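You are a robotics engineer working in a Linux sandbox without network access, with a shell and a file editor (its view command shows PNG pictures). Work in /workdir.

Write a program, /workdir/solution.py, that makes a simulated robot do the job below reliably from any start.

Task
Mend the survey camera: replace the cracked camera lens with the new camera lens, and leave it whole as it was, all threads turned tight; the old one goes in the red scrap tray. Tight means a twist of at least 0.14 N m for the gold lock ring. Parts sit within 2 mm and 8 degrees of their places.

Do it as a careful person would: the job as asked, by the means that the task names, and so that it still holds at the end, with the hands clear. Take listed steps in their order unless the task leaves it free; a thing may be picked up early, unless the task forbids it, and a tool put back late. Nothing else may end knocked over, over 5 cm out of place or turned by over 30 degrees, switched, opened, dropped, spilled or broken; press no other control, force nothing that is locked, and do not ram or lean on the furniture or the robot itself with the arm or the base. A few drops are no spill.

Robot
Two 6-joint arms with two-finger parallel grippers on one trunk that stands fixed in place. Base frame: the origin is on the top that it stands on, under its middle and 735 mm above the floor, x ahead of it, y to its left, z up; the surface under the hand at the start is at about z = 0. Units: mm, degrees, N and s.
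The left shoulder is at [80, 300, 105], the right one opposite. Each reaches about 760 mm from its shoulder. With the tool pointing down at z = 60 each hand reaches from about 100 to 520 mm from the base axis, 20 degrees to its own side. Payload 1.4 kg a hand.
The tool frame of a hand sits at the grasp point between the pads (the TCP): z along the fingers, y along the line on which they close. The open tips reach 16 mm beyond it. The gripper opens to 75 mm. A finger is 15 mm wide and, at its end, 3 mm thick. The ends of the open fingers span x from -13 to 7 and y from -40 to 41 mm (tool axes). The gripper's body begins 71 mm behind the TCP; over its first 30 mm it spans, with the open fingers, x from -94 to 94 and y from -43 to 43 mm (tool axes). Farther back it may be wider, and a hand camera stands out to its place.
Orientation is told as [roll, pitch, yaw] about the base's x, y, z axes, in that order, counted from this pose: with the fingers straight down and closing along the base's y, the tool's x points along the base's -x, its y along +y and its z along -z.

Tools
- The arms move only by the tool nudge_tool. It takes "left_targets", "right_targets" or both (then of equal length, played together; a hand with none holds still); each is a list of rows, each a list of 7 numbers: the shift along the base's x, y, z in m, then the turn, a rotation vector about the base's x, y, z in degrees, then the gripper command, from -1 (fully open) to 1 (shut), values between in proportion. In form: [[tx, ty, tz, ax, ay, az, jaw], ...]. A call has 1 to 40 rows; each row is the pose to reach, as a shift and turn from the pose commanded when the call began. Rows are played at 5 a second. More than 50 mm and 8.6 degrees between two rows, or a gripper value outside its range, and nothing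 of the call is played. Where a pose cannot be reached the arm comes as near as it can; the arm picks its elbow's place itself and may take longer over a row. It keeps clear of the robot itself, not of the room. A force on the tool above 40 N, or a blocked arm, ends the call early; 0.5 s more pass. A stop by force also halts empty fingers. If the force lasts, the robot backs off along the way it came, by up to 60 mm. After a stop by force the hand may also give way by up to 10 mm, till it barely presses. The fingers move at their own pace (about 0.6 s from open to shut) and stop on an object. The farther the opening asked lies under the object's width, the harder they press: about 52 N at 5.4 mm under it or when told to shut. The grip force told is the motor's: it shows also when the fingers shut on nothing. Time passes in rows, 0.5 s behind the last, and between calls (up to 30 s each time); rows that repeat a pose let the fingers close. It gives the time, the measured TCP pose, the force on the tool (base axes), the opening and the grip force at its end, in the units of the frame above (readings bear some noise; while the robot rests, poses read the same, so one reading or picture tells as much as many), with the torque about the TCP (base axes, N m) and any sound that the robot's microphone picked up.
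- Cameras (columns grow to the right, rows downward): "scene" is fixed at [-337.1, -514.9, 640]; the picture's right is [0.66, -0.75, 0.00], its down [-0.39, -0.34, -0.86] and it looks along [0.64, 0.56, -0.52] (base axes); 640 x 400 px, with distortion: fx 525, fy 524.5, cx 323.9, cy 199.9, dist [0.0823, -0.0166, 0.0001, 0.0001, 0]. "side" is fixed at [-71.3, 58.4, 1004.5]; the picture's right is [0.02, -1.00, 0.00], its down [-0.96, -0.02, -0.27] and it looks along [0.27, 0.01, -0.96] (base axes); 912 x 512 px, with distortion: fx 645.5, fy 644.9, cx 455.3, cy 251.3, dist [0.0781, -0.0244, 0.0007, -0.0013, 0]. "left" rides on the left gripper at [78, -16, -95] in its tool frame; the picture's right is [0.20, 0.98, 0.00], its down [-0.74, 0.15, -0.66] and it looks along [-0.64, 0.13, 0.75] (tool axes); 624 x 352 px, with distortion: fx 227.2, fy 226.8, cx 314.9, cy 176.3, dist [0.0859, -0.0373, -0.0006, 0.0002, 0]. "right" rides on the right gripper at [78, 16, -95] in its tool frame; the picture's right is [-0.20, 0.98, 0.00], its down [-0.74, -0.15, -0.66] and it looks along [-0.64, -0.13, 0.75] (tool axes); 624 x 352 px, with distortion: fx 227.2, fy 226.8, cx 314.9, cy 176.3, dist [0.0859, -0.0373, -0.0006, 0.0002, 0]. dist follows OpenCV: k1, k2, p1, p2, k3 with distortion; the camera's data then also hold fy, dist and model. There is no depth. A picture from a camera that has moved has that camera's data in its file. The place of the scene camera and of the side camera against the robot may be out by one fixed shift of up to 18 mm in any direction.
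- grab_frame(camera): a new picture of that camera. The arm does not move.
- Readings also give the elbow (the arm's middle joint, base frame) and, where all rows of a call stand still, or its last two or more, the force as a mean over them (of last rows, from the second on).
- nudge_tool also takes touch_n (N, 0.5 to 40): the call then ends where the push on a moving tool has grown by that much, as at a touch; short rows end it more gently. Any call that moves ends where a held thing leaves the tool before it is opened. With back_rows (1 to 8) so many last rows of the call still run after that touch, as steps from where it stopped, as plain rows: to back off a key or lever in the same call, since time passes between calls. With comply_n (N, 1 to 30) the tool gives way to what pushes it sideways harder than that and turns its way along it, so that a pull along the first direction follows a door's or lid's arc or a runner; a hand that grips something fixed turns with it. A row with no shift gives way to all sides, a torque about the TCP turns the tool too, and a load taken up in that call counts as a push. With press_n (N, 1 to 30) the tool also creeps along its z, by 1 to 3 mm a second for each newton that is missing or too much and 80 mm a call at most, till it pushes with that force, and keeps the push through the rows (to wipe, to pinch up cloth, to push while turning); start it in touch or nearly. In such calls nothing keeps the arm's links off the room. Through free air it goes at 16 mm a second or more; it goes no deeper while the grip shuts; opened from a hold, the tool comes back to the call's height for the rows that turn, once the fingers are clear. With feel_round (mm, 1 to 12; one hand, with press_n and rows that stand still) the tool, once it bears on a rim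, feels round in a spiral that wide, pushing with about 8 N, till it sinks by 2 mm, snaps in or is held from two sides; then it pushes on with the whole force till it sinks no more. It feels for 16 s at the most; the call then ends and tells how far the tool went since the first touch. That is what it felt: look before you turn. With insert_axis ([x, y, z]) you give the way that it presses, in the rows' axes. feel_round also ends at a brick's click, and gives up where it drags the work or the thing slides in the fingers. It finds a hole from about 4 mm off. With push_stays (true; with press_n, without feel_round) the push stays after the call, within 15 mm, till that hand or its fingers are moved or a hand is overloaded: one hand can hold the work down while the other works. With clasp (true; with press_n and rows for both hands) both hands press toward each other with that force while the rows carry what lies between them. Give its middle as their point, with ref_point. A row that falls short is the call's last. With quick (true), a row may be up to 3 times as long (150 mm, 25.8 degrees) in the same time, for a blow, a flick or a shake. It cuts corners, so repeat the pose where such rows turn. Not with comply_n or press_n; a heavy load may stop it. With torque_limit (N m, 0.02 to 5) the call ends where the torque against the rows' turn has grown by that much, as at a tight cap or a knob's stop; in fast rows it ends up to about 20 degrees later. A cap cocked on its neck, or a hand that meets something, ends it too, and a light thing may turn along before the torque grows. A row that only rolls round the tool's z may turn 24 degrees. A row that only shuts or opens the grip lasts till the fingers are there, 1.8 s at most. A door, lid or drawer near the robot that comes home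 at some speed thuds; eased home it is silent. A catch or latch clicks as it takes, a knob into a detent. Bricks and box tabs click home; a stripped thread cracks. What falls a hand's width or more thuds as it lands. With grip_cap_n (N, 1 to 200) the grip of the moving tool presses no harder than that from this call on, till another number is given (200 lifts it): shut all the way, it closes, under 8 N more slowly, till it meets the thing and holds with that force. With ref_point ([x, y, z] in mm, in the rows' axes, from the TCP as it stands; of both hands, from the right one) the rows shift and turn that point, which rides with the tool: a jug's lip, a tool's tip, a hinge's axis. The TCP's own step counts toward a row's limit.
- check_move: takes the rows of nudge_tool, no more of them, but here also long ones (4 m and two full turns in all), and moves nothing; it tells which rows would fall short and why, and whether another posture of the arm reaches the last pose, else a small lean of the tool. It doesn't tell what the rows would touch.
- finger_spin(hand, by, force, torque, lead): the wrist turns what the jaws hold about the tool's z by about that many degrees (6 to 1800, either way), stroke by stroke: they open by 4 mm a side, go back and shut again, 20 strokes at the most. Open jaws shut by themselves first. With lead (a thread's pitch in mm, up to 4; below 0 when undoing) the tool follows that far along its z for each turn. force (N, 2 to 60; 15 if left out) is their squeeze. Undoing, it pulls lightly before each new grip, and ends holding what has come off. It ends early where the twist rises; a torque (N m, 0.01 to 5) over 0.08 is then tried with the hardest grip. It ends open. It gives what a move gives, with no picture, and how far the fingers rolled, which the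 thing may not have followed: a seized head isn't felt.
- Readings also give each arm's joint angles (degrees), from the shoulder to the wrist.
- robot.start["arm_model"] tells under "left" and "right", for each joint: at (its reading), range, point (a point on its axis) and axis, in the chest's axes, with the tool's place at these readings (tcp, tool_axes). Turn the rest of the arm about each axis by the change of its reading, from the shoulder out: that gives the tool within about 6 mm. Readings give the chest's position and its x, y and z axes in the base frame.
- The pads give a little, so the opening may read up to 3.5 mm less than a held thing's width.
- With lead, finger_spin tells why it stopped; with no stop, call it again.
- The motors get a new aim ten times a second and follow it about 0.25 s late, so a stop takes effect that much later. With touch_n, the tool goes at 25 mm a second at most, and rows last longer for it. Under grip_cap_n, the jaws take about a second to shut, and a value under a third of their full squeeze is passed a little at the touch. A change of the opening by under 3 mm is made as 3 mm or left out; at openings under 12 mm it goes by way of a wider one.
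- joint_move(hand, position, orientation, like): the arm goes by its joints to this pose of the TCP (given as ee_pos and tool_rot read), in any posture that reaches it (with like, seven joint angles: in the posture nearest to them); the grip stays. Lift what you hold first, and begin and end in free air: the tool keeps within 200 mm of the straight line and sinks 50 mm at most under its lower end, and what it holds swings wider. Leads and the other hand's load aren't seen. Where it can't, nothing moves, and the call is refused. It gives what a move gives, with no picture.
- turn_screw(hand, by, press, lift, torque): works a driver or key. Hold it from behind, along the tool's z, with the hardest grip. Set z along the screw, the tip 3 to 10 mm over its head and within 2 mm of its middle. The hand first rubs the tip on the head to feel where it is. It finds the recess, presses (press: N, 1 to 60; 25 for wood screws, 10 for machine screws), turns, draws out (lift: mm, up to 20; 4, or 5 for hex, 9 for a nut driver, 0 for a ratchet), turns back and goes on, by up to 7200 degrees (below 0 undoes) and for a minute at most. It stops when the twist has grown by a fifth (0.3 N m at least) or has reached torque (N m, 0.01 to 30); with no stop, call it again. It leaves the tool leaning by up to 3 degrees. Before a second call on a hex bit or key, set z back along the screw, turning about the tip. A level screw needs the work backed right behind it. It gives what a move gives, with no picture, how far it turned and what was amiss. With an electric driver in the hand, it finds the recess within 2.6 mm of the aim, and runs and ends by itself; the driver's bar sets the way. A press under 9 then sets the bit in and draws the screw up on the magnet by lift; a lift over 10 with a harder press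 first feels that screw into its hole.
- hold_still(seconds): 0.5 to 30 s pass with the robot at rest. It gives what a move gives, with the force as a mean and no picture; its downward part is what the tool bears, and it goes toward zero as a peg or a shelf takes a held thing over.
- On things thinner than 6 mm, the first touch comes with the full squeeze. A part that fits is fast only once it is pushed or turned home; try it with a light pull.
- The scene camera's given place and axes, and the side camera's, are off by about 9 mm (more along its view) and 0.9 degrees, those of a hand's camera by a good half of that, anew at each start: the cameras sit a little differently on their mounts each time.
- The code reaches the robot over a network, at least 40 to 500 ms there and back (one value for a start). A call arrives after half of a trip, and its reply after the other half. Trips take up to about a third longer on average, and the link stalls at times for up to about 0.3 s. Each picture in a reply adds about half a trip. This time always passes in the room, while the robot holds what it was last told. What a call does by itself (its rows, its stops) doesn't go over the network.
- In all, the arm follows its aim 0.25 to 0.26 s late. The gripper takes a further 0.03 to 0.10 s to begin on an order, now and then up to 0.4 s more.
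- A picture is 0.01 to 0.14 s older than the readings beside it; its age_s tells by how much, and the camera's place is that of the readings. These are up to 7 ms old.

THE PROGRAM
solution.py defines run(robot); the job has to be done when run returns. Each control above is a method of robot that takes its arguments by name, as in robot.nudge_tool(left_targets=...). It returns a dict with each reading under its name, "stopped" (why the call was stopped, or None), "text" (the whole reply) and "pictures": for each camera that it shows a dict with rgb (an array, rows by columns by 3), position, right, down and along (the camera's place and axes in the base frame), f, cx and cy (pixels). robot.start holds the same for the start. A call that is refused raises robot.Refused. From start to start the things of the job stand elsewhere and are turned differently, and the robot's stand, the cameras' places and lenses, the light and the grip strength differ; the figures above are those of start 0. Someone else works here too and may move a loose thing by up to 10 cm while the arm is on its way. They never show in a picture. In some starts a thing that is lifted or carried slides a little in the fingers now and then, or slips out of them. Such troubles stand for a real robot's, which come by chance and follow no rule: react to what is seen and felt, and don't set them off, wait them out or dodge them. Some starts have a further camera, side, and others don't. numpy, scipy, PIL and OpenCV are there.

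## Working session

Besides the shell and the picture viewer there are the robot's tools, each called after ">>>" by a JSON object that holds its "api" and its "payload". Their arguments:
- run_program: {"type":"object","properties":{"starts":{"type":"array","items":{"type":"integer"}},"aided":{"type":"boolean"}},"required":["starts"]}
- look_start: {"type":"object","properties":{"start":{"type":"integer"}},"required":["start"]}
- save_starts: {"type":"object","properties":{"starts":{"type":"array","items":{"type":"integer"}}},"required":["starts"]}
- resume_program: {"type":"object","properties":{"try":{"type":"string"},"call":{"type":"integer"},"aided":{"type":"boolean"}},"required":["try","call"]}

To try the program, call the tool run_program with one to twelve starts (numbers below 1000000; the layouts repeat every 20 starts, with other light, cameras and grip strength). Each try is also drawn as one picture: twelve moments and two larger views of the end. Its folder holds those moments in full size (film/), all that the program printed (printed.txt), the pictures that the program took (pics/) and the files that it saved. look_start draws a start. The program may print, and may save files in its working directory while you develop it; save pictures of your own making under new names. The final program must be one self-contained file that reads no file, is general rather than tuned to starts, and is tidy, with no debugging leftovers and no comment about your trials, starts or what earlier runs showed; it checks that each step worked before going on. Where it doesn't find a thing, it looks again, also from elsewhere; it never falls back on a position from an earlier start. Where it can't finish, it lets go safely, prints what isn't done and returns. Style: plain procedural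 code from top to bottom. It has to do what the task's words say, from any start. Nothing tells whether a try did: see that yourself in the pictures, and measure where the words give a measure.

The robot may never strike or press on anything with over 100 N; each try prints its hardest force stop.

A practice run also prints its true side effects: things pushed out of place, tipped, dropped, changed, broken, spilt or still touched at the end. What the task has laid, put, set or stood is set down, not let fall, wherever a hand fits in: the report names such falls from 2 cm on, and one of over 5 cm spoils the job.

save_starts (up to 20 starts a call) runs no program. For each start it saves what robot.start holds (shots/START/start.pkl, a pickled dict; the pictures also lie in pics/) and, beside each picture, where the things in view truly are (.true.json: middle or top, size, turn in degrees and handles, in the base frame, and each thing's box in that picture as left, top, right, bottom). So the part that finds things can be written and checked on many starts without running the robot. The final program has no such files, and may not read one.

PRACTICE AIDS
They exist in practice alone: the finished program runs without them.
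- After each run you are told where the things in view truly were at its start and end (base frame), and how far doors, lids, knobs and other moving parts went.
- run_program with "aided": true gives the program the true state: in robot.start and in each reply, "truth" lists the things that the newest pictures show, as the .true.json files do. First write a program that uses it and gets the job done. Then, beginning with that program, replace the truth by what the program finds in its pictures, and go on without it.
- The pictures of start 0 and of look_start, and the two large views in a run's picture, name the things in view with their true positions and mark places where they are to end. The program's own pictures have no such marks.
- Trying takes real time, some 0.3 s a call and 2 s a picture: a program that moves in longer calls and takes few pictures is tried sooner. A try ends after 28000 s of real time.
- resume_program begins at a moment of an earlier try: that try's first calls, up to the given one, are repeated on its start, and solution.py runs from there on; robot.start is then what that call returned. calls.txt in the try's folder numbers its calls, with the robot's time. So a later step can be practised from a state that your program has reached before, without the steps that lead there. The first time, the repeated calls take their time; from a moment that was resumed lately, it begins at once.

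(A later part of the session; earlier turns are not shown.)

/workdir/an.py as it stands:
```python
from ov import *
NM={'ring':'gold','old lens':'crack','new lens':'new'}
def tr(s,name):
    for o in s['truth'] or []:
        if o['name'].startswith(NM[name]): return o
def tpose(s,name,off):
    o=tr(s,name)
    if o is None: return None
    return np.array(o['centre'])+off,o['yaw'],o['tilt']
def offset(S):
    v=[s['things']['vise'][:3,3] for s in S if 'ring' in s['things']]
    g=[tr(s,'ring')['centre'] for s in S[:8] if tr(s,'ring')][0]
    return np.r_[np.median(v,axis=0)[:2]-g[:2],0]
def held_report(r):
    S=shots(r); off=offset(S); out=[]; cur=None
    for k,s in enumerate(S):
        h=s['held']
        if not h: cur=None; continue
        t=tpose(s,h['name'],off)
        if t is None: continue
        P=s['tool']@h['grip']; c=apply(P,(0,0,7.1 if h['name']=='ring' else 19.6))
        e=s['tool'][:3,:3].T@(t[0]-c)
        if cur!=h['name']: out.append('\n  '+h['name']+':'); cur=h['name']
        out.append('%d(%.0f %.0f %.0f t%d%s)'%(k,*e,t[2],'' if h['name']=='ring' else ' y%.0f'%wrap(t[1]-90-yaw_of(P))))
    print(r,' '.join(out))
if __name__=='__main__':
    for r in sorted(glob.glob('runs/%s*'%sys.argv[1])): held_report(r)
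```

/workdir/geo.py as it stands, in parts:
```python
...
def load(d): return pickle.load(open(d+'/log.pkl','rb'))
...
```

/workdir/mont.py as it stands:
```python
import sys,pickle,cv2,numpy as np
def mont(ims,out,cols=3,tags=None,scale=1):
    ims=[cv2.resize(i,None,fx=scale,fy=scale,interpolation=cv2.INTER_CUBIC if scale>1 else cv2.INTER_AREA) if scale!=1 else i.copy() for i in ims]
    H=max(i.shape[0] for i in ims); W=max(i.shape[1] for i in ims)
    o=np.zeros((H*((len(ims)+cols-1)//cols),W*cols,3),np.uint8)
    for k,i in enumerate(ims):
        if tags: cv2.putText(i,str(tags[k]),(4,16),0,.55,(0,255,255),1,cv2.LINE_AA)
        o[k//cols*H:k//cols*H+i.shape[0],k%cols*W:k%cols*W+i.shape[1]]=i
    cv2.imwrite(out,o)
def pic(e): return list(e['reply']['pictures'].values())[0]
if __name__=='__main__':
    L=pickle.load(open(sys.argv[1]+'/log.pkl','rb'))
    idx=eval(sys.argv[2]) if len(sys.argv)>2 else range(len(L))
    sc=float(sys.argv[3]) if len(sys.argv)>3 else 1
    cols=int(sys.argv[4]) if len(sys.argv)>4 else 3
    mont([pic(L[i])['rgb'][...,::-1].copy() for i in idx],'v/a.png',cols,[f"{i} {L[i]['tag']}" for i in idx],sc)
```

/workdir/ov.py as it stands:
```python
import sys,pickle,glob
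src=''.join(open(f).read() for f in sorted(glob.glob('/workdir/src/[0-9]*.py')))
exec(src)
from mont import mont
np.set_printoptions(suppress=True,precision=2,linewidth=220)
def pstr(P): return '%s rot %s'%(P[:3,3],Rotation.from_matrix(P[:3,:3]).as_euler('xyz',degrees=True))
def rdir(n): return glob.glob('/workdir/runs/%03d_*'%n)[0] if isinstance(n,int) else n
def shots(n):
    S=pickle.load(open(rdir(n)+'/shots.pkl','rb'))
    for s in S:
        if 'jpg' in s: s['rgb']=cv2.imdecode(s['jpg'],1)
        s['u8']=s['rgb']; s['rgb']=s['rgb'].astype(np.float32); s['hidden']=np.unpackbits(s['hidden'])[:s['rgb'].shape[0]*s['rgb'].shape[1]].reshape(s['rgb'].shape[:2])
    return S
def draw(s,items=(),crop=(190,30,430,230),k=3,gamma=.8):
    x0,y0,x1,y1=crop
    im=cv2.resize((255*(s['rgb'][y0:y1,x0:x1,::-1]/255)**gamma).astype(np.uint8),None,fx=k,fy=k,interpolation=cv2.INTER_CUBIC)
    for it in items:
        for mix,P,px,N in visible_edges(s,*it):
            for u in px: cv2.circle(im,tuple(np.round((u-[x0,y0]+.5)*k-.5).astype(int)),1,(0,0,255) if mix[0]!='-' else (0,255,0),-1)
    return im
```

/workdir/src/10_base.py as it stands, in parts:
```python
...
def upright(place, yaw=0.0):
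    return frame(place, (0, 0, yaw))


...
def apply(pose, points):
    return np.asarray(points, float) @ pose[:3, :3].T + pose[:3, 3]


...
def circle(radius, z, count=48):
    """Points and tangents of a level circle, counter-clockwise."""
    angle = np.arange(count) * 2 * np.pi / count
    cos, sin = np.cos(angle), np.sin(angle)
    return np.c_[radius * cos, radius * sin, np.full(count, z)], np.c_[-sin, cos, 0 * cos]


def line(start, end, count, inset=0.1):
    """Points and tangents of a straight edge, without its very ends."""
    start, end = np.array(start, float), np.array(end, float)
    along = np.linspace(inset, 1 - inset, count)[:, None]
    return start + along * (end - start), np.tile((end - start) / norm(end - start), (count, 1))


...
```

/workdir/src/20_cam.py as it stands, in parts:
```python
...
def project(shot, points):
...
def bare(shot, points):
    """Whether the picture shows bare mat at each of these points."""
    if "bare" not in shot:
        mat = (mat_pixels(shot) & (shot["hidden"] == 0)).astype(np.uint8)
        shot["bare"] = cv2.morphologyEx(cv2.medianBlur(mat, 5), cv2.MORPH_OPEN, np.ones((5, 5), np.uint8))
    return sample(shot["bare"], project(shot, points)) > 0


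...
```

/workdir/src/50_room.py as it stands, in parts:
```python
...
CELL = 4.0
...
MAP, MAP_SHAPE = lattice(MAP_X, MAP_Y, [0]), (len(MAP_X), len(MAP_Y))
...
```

```bash
cd /workdir; awk '$1>=243 && $1<=262' runs/017_start13/log.txt | cut -c1-200 | grep -v "plan_carry"; echo; awk '$1>=112 && $1<=145' runs/017_start14/log.txt | grep -E "look|grip ch|lower|->" | cut -c1-170|head -20
```

```text
 243       .move 1 <[219.6  76.5  21. ] y70.1 t16.3> miss [-0.6 -0.2 -0.6 -0.1  0.3  0.1] F [ 0.2 -0.5 -0.2] gap 48.6
 244     look 40 right sure <[219.6  76.5  21.2] y70.1 t16.2> jump (1.04, 0.13) F [ 0.2 -0.5 -0.2] gap 48.6 gold[220, 77, 8] y-164 t0 crack[338, -257, 24] y-119 t0 new[380, 0, 83] y-90 t0
 245       .move 1 <[219.6  76.5  33.2] y70.1 t16.2> miss [ 0.2 -0.2 -2.6 -0.3  0.1 -0.1] F [-0.6  0.7 -1.3] gap 48.6
 246       .move 1 <[219.6  76.5  42.6] y70.1 t16.2> miss [-0.1 -0.2  0.2 -0.1  0.2  0. ] F [ 0.  -0.1 -2.3] gap 48.6
 247       .move 1 <[219.6  76.5  54.8] y70.1 t16.2> miss [0.3 1.1 1.  0.  0.1 0. ] F [ 1.9  1.4 -1.4] gap 48.6
 247     slide right <[219.6  76.5  55.2] y70.1 t16.2> 12 16 -> True
 248     look 41 right sure <[219.9  77.7  54.6] y70.1 t16.1> jump (1.21, 0.08) F [ 1.9  1.4 -1.4] gap 48.6 gold[221, 78, 41] y-164 t0 crack[338, -257, 24] y-119 t0 new[380, 0, 83] y-90 t0
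 248     grip change [-1.1 -0.1  0.8  0.  -0.3  0. ] 0.99
 249   put <[379.2   1.1  74.4] y30.0 t0.0>
 250     !! nudge_tool stopped in row 5 (right hand): the held thing left the tool; the commanded pose is now the measured one
 250       .move 6 <[377.6   0.1 140. ] y40.1 t16.0> miss [-155.1   77.5    1.6    0.8   -0.    29.6] F [ 0.4 -0.7 -0.5] gap 13.3
 250     EXC put Setback('stopped in row 5 (right hand): the held thing left the tool; the commanded pose is now the measured one')
 250   recover
 251       .move 1 <[222.5  77.6 141.6] y69.8 t16.6> miss [-0.2  0.2  0.1 -0.  -0.1  0.1] F [ 0.4  0.8 -1.1] gap 50.4
 251   view [223.28  79.57]
 253       .move 4 <[223.3  79.6 140. ] y60.0 t24.0> miss [-1.  -1.7 -2.  -0.5  0.6  0.4] F [1.2 4.2 0.8] gap 50.4
 254     look 42 right sure <[221.8  77.7 138.2] y60.3 t23.4> jump (0.54, 0.28) F [1.2 4.2 0.8] gap 50.4 gold[226, 83, 7] y-165 t0 crack[338, -257, 24] y-119 t0 new[380, 0, 83] y-90 t0
 254    -> shot
 256   take ring (1, 2, 8)
 257       .move 6 <[225.1  81.1 140. ] y80.0 t16.0> miss [ 2.8  1.5  2.9  1.1 -0.7 -1. ] F [-3.6 -4.  -3.2] gap 68.6
 258     look 43 right sure <[226.3  83.2 143.2] y79.1 t17.2> jump (1.75, 0.33) F [-3.6 -4.  -3.2] gap 68.6 gold[226, 83, 7] y-165 t0 crack[338, -257, 24] y-119 t0 new[380, 0, 83] y-90 t0
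 258     refit ring shot 12 0 -> <[225.5  84.2   0. ] y-0.0 t0.0> share 0.87
 259       .move 1 <[225.   81.3  54.7] y80.0 t16.0> miss [-2.3 -3.1  0.5 -0.9  0.   0.1] F [-0.6 -0.1  2.3] gap 68.6
 260     look 44 right sure <[224.3  78.4  55.8] y80.1 t15.2> jump (1.81, 0.20) F [-0.6 -0.1  2.3] gap 68.6 gold[226, 83, 7] y-165 t0 crack[338, -257, 24] y-119 t0 new[380, 0, 83] y-90 t0
 260     refit ring shot 5 0 -> <[225.8  83.9   0. ] y-0.0 t0.0> share 0.97
 261       .move 1 <[225.3  81.   53.7] y80.0 t16.0> miss [ 0.7  0.8 -0.7 -0.2  0.1  0.2] F [-0.1  0.8  2. ] gap 68.6
 262       .move 1 <[225.3  81.   53.7] y80.0 t16.0> miss [ 0.6  0.2 -1.9 -0.2  0.   0.1] F [1.  4.2 1.1] gap 68.6

 114   swing right 120 0.33 -> (118.83, True)
 116   swing right -60.00 -> (58.76, True)
 117   plan_carry ring ([180.  60.   0.], [280. 140.   0.], [120. -40.   0.], [320. 240.   0.], [320. 340.   0.]) None -> ((1, 1, 1), <[120. -40.   0.] y70.0 t0.0>, True)
 121     look 14 right sure <[325.9 -48.  142.3] y10.6 t8.1> jump (1.07, 0.34) F [ 0.4 -0.1  0.7] gap 67.5 gold[330, -50, 82] y132 t0 crack[330, -50, 83] y-89 t0 new[214,
 121     refit ring shot 4 3 -> <[329.  -50.6  74.8] y-0.0 t0.0> share 0.95
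 125     look 15 right sure <[329.4 -50.9  95. ] y9.6 t8.3> jump (0.91, 0.15) F [2.6 2.9 1.1] gap 67.5 gold[330, -50, 82] y132 t0 crack[330, -50, 83] y-89 t0 new[214, -10
 125     refit ring shot 3 3 -> <[329.  -50.6  75. ] y-0.0 t0.0> share 0.92
 128     look 16 right sure <[328.7 -51.   93.3] y9.7 t8.4> jump (0.53, 0.09) F [3.5 2.9 1. ] gap 48.6 gold[330, -50, 82] y131 t0 crack[330, -50, 83] y-89 t0 new[214, -10
 134     slide right <[328.7 -51.  127.3] y9.7 t8.4> 6 16 -> True
 135     look 17 right sure <[328.8 -51.5 127.9] y9.6 t8.6> jump (0.62, 0.24) F [-2.4 -2.7 -2.4] gap 48.6 gold[330, -51, 117] y131 t0 crack[330, -50, 83] y-89 t0 new[214,
 135     grip change [ 1.2  0.1 -1.   0.   0.5  0. ] 0.94
 135   plan_carry ring ([180.  60.   0.], [280. 140.   0.], [120. -40.   0.], [320. 240.   0.], [320. 340.   0.]) None -> ((1, 1, 1), <[120. -40.   0.] y70.0 t0.0>, True)
 138     look 18 right sure <[119.9 -40.7 137. ] y79.1 t7.8> jump (2.98, 0.37) F [1.  3.7 2.2] gap 48.3 gold[122, -40, 118] y-158 t1 crack[330, -50, 83] y-89 t0 new[214, 
 138     grip change [ 0.5  0.   7.6 -0.  -1.4 -0. ] 0.93
 138     aim <[120. -40.   0.] y70.0 t0.0> shot -> <[120. -40.   0.] y70.0 t0.0>
 140     look 19 right sure <[119.  -41.   62.8] y79.9 t8.0> jump (0.89, 0.16) F [-0.9 -1.   0.6] gap 48.3 gold[120, -40, 44] y-157 t1 crack[330, -50, 83] y-89 t0 new[214
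 140     grip change [-0.3 -0.1  0.4 -0.  -0.3 -0. ] 0.98
 140     aim <[120. -40.   0.] y70.0 t0.0> shot -> <[120. -40.   0.] y70.0 t0.0>
 142     lower <[120. -40.   0.] y70.0 t0.0> 0
 143       slide right <[120.  -40.4  29. ] y79.7 t7.1> 2.50 9 -> True
```

```bash
cd /workdir; awk '$1>=205 && $1<=245' runs/017_start14/log.txt | grep -E "look|grip ch|lower|->|EXC" | cut -c1-190|head -30; echo; awk '$1>=195' runs/017_start10/log.txt | grep -v "\.move" | cut -c1-200|head -24
```

```text
 208     look 33 right sure <[219.  -10.3  39.9] y130.2 t8.3> jump (0.84, 0.14) F [ 0.1 -0.7  0.8] gap 49.7 gold[123, -39, 7] y-157 t0 crack[307, -307, 24] y-129 t0 new[220, -9, 20] y2 t0
 208     refit new lens shot 3 0 -> <[218.1  -8.6   0. ] y-88.2 t0.0> share 0.94
 208     mark_yaw shot <[218.1  -8.6   0. ] y-88.2 t0.0> -> (270.82, 56.74)
 212     look 34 right sure <[218.9  -9.3  38.3] y129.7 t8.1> jump (0.58, 0.13) F [1.2 3.7 1.1] gap 28.7 gold[123, -39, 7] y-157 t0 crack[307, -307, 24] y-129 t0 new[220, -9, 20] y2 t0
 214     slide right <[218.9  -9.3  60.3] y129.7 t8.1> 12 16 -> True
 215     look 35 right sure <[218.8  -9.4  59.6] y129.7 t8.0> jump (0.80, 0.19) F [ 0.9 -0.3 -1.3] gap 28.7 gold[123, -39, 7] y-157 t0 crack[307, -307, 24] y-129 t0 new[220, -9, 41] y2 t0
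 215     grip change [-0.4 -0.1 -0.6  0.   0.   0. ] 0.89
 215   plan_carry new lens ([328.53 -50.6   63.35]) 179.62 -> ((1, 1, 13), <[328.5 -50.6  63.4] y179.6 t0.0>, True)
 218     look 36 right sure <[326.3 -52.4 144.5] y39.3 t7.7> jump (1.63, 0.13) F [-1.7 -0.7 -1.3] gap 28.7 gold[123, -39, 7] y-157 t0 crack[307, -307, 24] y-129 t0 new[328, -52, 126] y-89 t0
 218     grip change [ 0.1  0.  -0.1  0.   0.2  0. ] 0.76
 218     aim <[328.5 -50.6  63.4] y179.6 t0.0> shot -> <[328.5 -50.6  63.4] y179.6 t0.0>
 221     look 37 right sure <[328.3 -50.3 122.4] y38.7 t8.5> jump (0.79, 0.11) F [3.8 2.9 0.7] gap 28.7 gold[123, -39, 7] y-157 t0 crack[307, -307, 24] y-129 t0 new[330, -49, 104] y-89 t0
 221     grip change [-0.3 -0.1  0.2 -0.  -0.5 -0. ] 0.67
 221     aim <[328.5 -50.6  63.4] y179.6 t0.0> shot -> <[328.5 -50.6  63.4] y179.6 t0.0>
 221     lower <[328.5 -50.6  63.4] y179.6 t0.0> 14.65
 226       slide right <[327.7 -51.1 112.3] y39.0 t7.9> 2.50 9 -> False
 226      -> 13.39
 226     EXC put Setback('the new lens does not go down to its place')
 230     slide right <[326.3 -51.  135. ] y39.1 t7.7> 7 20 -> True
 230   plan_carry new lens ([328.52 -50.57  63.35]) 179.62 -> ((1, 1, 13), <[328.5 -50.6  63.4] y179.6 t0.0>, True)
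 233     look 38 right sure <[328.4 -50.8 140.3] y38.9 t8.1> jump (0.51, 0.17) F [-0.4  0.4 -0.2] gap 28.7 gold[123, -39, 7] y-157 t0 crack[307, -307, 24] y-129 t0 new[330, -50, 121] y-89 t0
 233     grip change [ 0.4  0.1 -0.3  0.   0.5  0. ] 0.73
 233     aim <[328.5 -50.6  63.4] y179.6 t0.0> shot -> <[328.5 -50.6  63.4] y179.6 t0.0>
 236     look 39 right sure <[328.4 -51.4 121.9] y38.9 t8.1> jump (0.63, 0.19) F [ 3.6  3.4 -0.9] gap 28.7 gold[123, -39, 7] y-157 t0 crack[307, -307, 24] y-129 t0 new[330, -51, 103] y-89 t0
 236     grip change [-0.1 -0.1  0.2 -0.  -0.1 -0. ] 0.71
 236     aim <[328.5 -50.6  63.4] y179.6 t0.0> shot -> <[328.5 -50.6  63.4] y179.6 t0.0>
 236     lower <[328.5 -50.6  63.4] y179.6 t0.0> 14.65
 241       slide right <[327.8 -51.  112.2] y39.0 t8.3> 2.50 9 -> True
 243       slide right <[327.8 -51.  104.5] y39.0 t8.3> 5 9 -> True

 196     look 28 left sure <[147.  181.3 140.2] y-99.6 t0.3> jump (0.98, 0.33) F [ 0.5 -2.3  1.3] gap 50.0 gold[321, 280, 7] y-138 t0 crack[209, -215, 24] y-121 t0 new[148, 182, 20] y124 t0
 196     refit new lens shot 12 0 -> <[147.8 181.3   0. ] y30.2 t0.0> share 0.84
 196     mark_yaw shot <[147.8 181.3   0. ] y30.2 t0.0> -> (34.10, 72.62)
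 198     look 29 left sure <[146.9 185.4  75. ] y-100.3 t0.4> jump (0.62, 0.29) F [-1.6 -0.6  2.1] gap 50.0 gold[321, 280, 7] y-138 t0 crack[209, -215, 24] y-121 t0 new[178, 260, 20] y128 t0
 198     EXC refit Setback('the new lens is not where it was') share 0.07
 198   recover
 202     slide left <[146.5 184.5  94.6] y-100.7 t0.5> 7 20 -> True
 202   view [147.79 181.33]
 202     park left
 208     look 30 right sure <[146.5 179.2 137.6] y79.4 t24.1> jump (1.22, 0.34) F [-1.6 -6.5 -1.7] gap 49.8 gold[321, 280, 7] y-138 t0 crack[209, -215, 24] y-121 t0 new[178, 260, 20] y128 t0
 208    -> shot
 208   mark_yaw shot <[178.2 260.5   0. ] y-0.0 t0.0> -> (36.26, 18.54)
 208   plan_carry new lens ([229.78  -0.5   63.35]) 179.82 -> ((0, 0, 5), <[229.8  -0.5  63.4] y179.8 t0.0>, True)
 208   park right
 211   !! check_move left hand would fall short: row 7, 8 (row 7: joint 6 at its end (1 is at the shoulder); short by 29.0 mm and 127.0 degrees; another posture of the arm reaches the last pose)
 211   plan_carry new lens ([229.78  -0.5   63.35]) 179.82 -> ((0, 0, 27), <[229.8  -0.5  63.4] y179.8 t0.0>, True)
 213   !! check_move left hand would fall short: row 6 (row 6: the arm would meet the robot's body; short by 19.0 mm and 1.0 degrees; no clear posture reaches the last pose from here; it does with the
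 213   plan_carry new lens ([229.78  -0.5   63.35]) 179.82 -> ((0, 0, 7), <[229.8  -0.5  63.4] y179.8 t0.0>, True)
 214   !! check_move left hand would fall short: row 7, 8 (row 7: joint 6 at its end (1 is at the shoulder); short by 34.0 mm and 145.0 degrees; another posture of the arm reaches the last pose)
 214   plan_carry new lens ([229.78  -0.5   63.35]) 179.82 -> ((0, 0, 25), <[229.8  -0.5  63.4] y179.8 t0.0>, True)
 216   !! check_move left hand would fall short: row 7 (row 7: the arm would meet the robot's body; short by 32.0 mm and 4.0 degrees; no clear posture reaches the last pose from here; it does with the
 216   plan_carry new lens ([229.78  -0.5   63.35]) 179.82 -> ((0, 0, 9), <[229.8  -0.5  63.4] y179.8 t0.0>, True)
 218   !! check_move left hand would fall short: row 7 (row 7: the arm would meet the robot's body; short by 63.0 mm and 11.0 degrees; no clear posture reaches the last pose from here; it does with th
 218   plan_carry new lens ([229.78  -0.5   63.35]) 179.82 -> ((0, 0, 23), <[229.8  -0.5  63.4] y179.8 t0.0>, True)
```

```bash
cd /workdir; cat > t10.py <<'E'
from ov import *
L=pickle.load(open('runs/017_start9/calls.pkl','rb')); p=None
for c in L:
    for o in c['reply'].get('truth') or []:
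        if o['name']=='leaflet':
            if o['centre']!=p: print(c['n'],o); p=o['centre']
E
python3 t10.py; grep -nE "view|take|put|bring|park|unscrew|screw_down|plan_str" runs/017_start9/log.txt | cut -c1-150;  grep -E "\.move" runs/017_start9/log.txt | awk '{s=$0; sub(/.*F \[ */,"",s); split(s,a,/[] ]+/); if (a[1]^2+a[2]^2>64) print}' | head
```

```text
1 {'name': 'leaflet', 'centre': [492.0, 176.0, 133.0], 'size': [420.0, 193.0, 265.0], 'yaw': -72.0, 'tilt': 0, 'foot_top_z': [0.0, 265.0]}
136 {'name': 'leaflet', 'centre': [492.0, 177.0, 133.0], 'size': [420.0, 193.0, 265.0], 'yaw': -72.0, 'tilt': 0, 'foot_top_z': [0.0, 265.0]}
257 {'name': 'leaflet', 'centre': [493.0, 178.0, 133.0], 'size': [420.0, 193.0, 265.0], 'yaw': -72.0, 'tilt': 0, 'foot_top_z': [0.0, 265.0]}
8:   6   park left
20:  13   view [228.92  54.57]
25:  16 unscrew 1210.00
26:  16   park right
28:  20   plan_strokes -> (left, 0, (250, 370))
128: 113 bring ring <lambda>
130: 115   take ring (0, 0, 27)
154: 134   put <[280. 460.   0.] y130.0 t0.0>
181: 151 bring old lens tray_places
183: 153   take old lens (0, 0, 30)
205: 169   put <[ 191.6 -157.8    4. ] y-88.9 t0.0>
234: 185 bring new lens <lambda> 180.04
236: 187   take new lens (0, 0, 8)
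260: 202   put <[160. 480.   0.] y-24.0 t0.0>
285: 218   take new lens (0, 0, 9)
308: 232   put <[229.   54.5  63.4] y-180.0 t0.0>
338: 253 bring ring <lambda>
340: 255   take ring (0, 0, 4)
363: 273   put <[229.2  54.6  74.4] y30.0 t0.0>
396: 296 screw_down
397: 298   plan_strokes -> (left, 0, (250, 370))
529: 391 park left
```

View /workdir/runs/017_start9/film.png

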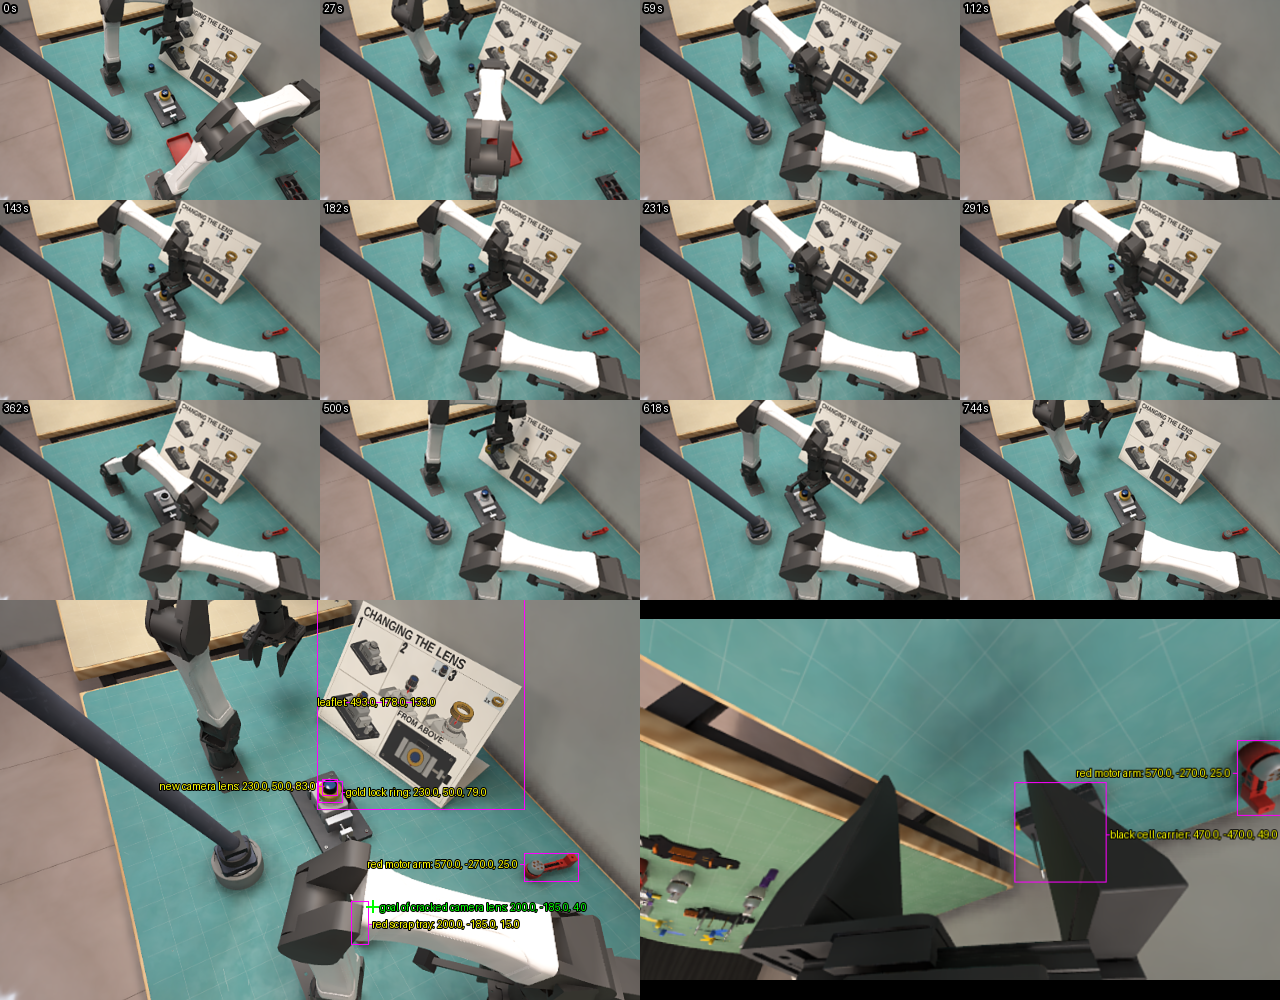

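```bash
cd /workdir; cat > t13.py <<'E'
from an import *
def survey_map(S,n=7):
    m=np.zeros(MAP_SHAPE,bool)
    for s in S[:n]:
        if s['sure']: m|=bare(s,MAP).reshape(MAP_SHAPE)&(norm(MAP-s['pose'][:3,3],axis=1)<3*s['pose'][2,3]).reshape(MAP_SHAPE)
    return m
def leaf(S):
    for s in S:
        for o in s['truth'] or []:
            if o['name']=='leaflet': return upright((*o['centre'][:2],0),o['yaw']+90)
def pm(p): return (int((700-p[1])/CELL),int((760-p[0])/CELL))
if __name__=='__main__':
  ims=[];tags=[]
  for r in sorted(glob.glob('runs/01[67]_*')):
    S=shots(r); m=survey_map(S); im=np.ascontiguousarray(np.repeat((m[::-1,::-1]*200).astype(np.uint8)[...,None],3,2)); P=leaf(S)
    if P is not None: cv2.polylines(im,[np.array([pm(p) for p in apply(P,[(-96,-210,0),(-96,210,0),(96,210,0),(96,-210,0)])])],True,(0,0,255),1)
    ims.append(im); tags.append(r[14:])
  mont(ims,'v/a.png',4,tags)
E
python3 t13.py
```

```text
(no output)
```

View /workdir/v/a.png

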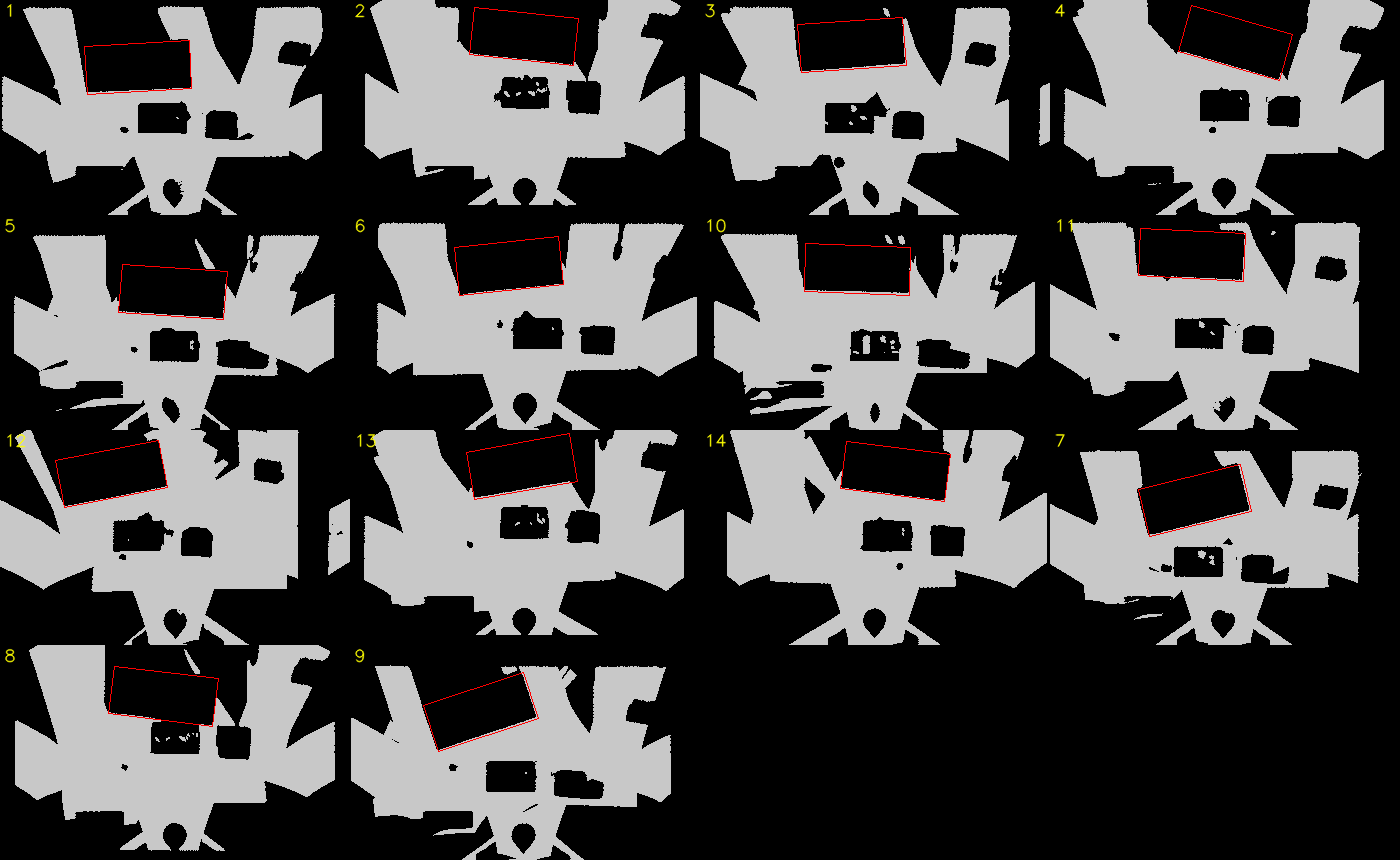

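```bash
cd /workdir; cat > t10.py <<'E'
from t13 import *
S=shots('runs/017_start9'); P=leaf(S); ims=[]
for k in (0,4,5,6):
    s=S[k]; im=s['u8'][...,::-1].copy()
    for d,c in ((0,(0,0,255)),(30,(0,255,0)),(60,(255,0,0))):
        pts=np.vstack([line((-96,y,0),(d,y,265),30,0)[0] for y in (-210,210)]+[line((d,-210,265),(d,210,265),30,0)[0]])
        W=apply(P,pts); ok=(W-s['pose'][:3,3])@s['pose'][:3,2]>30
        for u in project(s,W[ok]): cv2.circle(im,tuple(u.astype(int)),1,c,-1)
    ims.append(im)
mont(ims,'v/a.png',2)
E
python3 t10.py; python3 - <<'E'
import pickle
for s in (9,8,1):
    st=pickle.load(open(f'/workdir/shots/{s}/start.pkl','rb')); print(s,st['left_ee_pos'],st['right_ee_pos'],st['left_tool_rot'])
E
```

```text
9 [308.6, 297.2, 129.8] [399.6, -296.9, 130.7] [-0.2, -0.4, 0.4]
8 [400.0, 296.3, 136.2] [397.1, -296.3, 129.7] [-0.5, -0.5, 0.4]
1 [389.1, 218.3, 139.2] [399.8, -297.3, 130.5] [-0.6, -0.2, -0.6]
```

View /workdir/v/a.png

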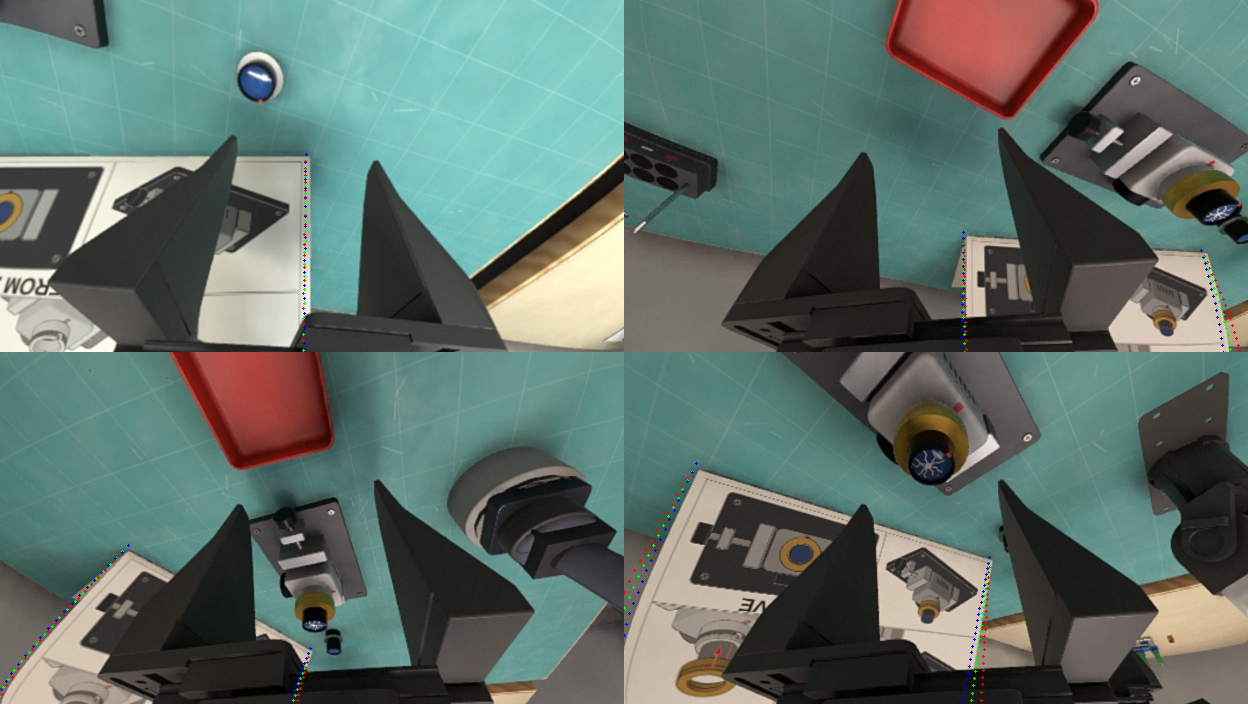

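```bash
cd /workdir; ls runs/017_start9/film/; python3 - <<'E'
import cv2,glob,numpy as np
from mont import mont
f=sorted(glob.glob('/workdir/runs/017_start9/film/*'))
ims=[cv2.imread(x) for x in f]; print([i.shape for i in ims][:3])
s=cv2.imread(glob.glob('/workdir/start0/pics/000_side.png')[0])
mont([ims[0],ims[9],ims[8],s],'/workdir/v/a.png',2)
E
awk '$1>=134 && $1<=137 || $1>=255 && $1<=257' runs/017_start9/log.txt | grep -E "move|look" | cut -c1-150
```

```text
00_0s.png
01_27s.png
02_59s.png
03_112s.png
04_143s.png
05_182s.png
06_231s.png
07_291s.png
08_362s.png
09_500s.png
10_618s.png
11_744s.png
[(400, 640, 3), (400, 640, 3), (400, 640, 3)]
 136       .move 20 <[280.4 460.2 140. ] y40.0 t0.5> miss [-1.4  1.   0.4 -0.1  0.1 -0.6] F [2.2 2.  0.5] gap 49.2
 137     look 18 left sure <[278.7 459.4 139.9] y39.4 t1.5> jump (1.94, 0.91) F [2.2 2.  0.5] gap 49.2 gold[279, 454, 130] y-97 t2 crack[230, 50, 83] 
 257       .move 19 <[279.8 459.9 140. ] y40.0 t0.0> miss [-2.   0.1  2.6 -0.3  0.4 -0.5] F [2.3 1.5 1.5] gap 67.7
```

View /workdir/v/a.png

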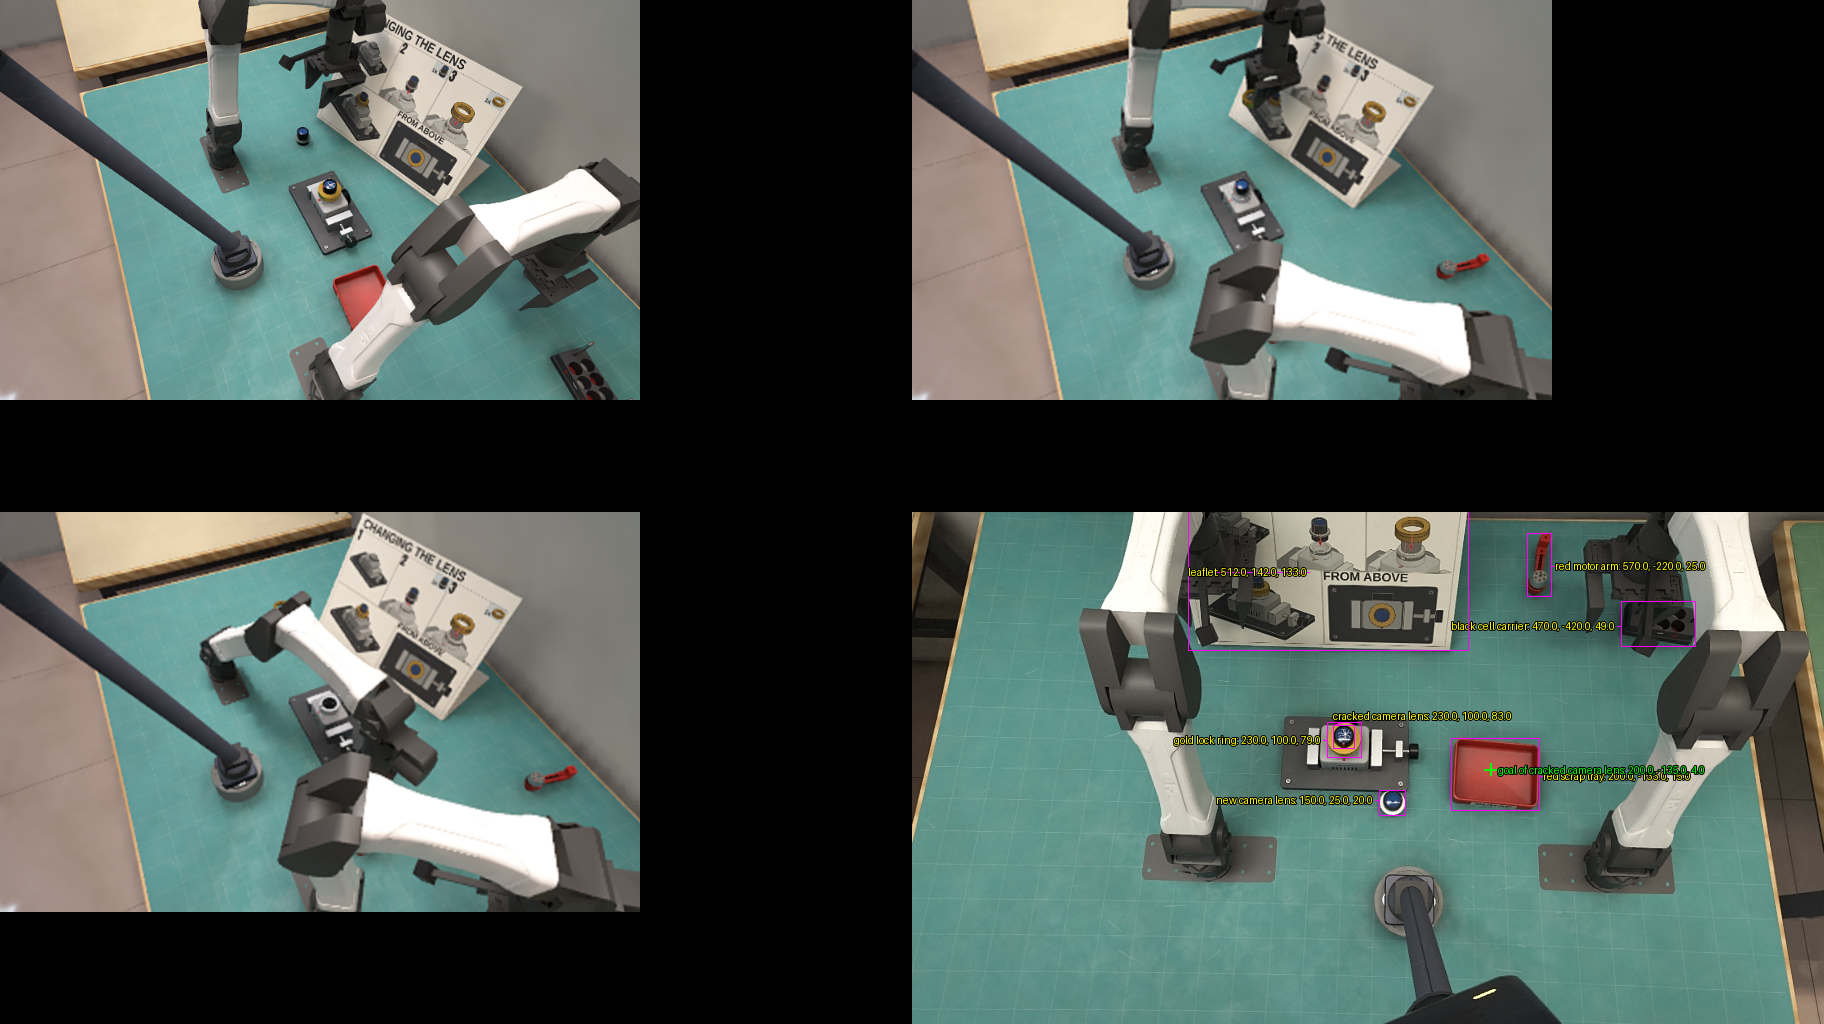

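```bash
cd /workdir; grep -E "tray|look" runs/017_start11/log.txt | awk '$1>=174 && $1<=195' | cut -c1-130 | grep -v plan_c; grep -E "tray|look" runs/017_start12/log.txt | awk '$1>=174 && $1<=195' | cut -c1-130| grep -v plan_c; cat > t10.py <<'E'
from an import *
ims=[];tags=[]
for r,ks in (('runs/017_start11',(25,26,27)),('runs/017_start12',(25,26)),('runs/017_start8',(28,))):
    S=shots(r); o=[o for o in S[5]['truth'] if 'tray' in o['name']][0]; P=upright(np.r_[o['centre'][:2],0]+offset(S),o['yaw'])
    for k in ks:
        s=S[k]; ims.append(draw(s,[(P,tray_outline)],(112,0,512,300),1.5,.7)); tags.append(f'{r[-2:]} {k}')
mont(ims,'v/a.png',3,tags)
E
python3 t10.py
```

```text
 175     look 24 left sure <[280.1 101.2 124.3] y-40.1 t8.4> jump (0.09, 0.10) F [ 0.  -0.3 -2.8] gap 28.7 gold[320, 298, 7] y136 
 178     look 25 left sure <[ 216.5 -123.4  140.6] y-69.0 t12.5> jump (3.63, 0.27) F [1.1 0.7 0.3] gap 28.7 gold[320, 298, 7] y136
 178     refit tray shot 10 -> <[ 233.  -146.6    0. ] y176.1 t0.0> share 0.53
 178     EXC aim Setback('the tray stands elsewhere')
 181     look 26 left sure <[ 209.1 -135.9  138.3] y-61.5 t16.0> jump (0.71, 0.25) F [-2.6  7.  -2.9] gap 28.7 gold[320, 298, 7] y
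 181     refit tray shot 10 -> <[ 233.  -146.7    0. ] y176.0 t0.0> share 0.56
 183     look 27 left sure <[ 209.4 -137.3   79.6] y-60.4 t8.5> jump (0.53, 0.22) F [-0.7  4.7 -1.1] gap 28.7 gold[320, 298, 7] y1
 183     EXC refit Setback('the tray is not where it was') share 0.47
 189     look 28 left sure <[ 250.2 -108.6  137.5] y-59.5 t14.8> jump (0.63, 0.43) F [ 2.2 -6.   2.9] gap 28.7 gold[320, 298, 7] y
 189     refit tray shot 10 -> <[ 249.1 -132.8    0. ] y-94.2 t0.0> share 0.75
 191     look 29 left sure <[ 250.8 -111.    84.4] y-60.2 t8.9> jump (1.22, 0.22) F [-0.9  0.9  0.9] gap 28.7 gold[320, 298, 7] y1
 191     refit tray shot 10 -> <[ 249. -133.    0.] y-94.3 t0.0> share 0.72
 177     look 24 left sure <[329.8 146.1 124. ] y-30.2 t8.2> jump (0.09, 0.08) F [ 1.8 -0.7 -0.4] gap 28.7 gold[320, 341, 7] y158 
 180     look 25 left sure <[261.2 -91.6 140.4] y-61.1 t16.7> jump (2.14, 0.21) F [-2.9  4.8 -3.1] gap 28.7 gold[320, 341, 7] y158
 180     refit tray shot 10 -> <[ 282.  -101.7    0. ] y176.1 t0.0> share 0.62
 182     look 26 left sure <[260.4 -89.5  80.3] y-60.0 t7.9> jump (1.62, 0.23) F [0.7 0.4 1.7] gap 28.7 gold[320, 341, 7] y158 t0 
 182     EXC refit Setback('the tray is not where it was') share 0.46
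 189     look 27 left sure <[278.4 -97.5 136.9] y-59.4 t22.9> jump (3.29, 0.24) F [ 2.8 -5.1  1.8] gap 28.7 gold[320, 341, 7] y158
 192     look 28 left sure <[295.5 -70.9 144.4] y-50.8 t18.0> jump (2.42, 0.16) F [-2.7  4.1 -2.7] gap 28.7 gold[320, 341, 7] y158
 192     refit tray shot 10 -> <[298.1 -88.    0. ] y86.1 t0.0> share 0.98
 194     look 29 left sure <[290.1 -63.1  80.2] y-50.0 t7.9> jump (1.40, 0.12) F [ 0.1 -0.2  1.5] gap 28.7 gold[320, 341, 7] y158 
 194     refit tray shot 10 -> <[298.5 -87.8   0. ] y85.9 t0.0> share 0.91
```

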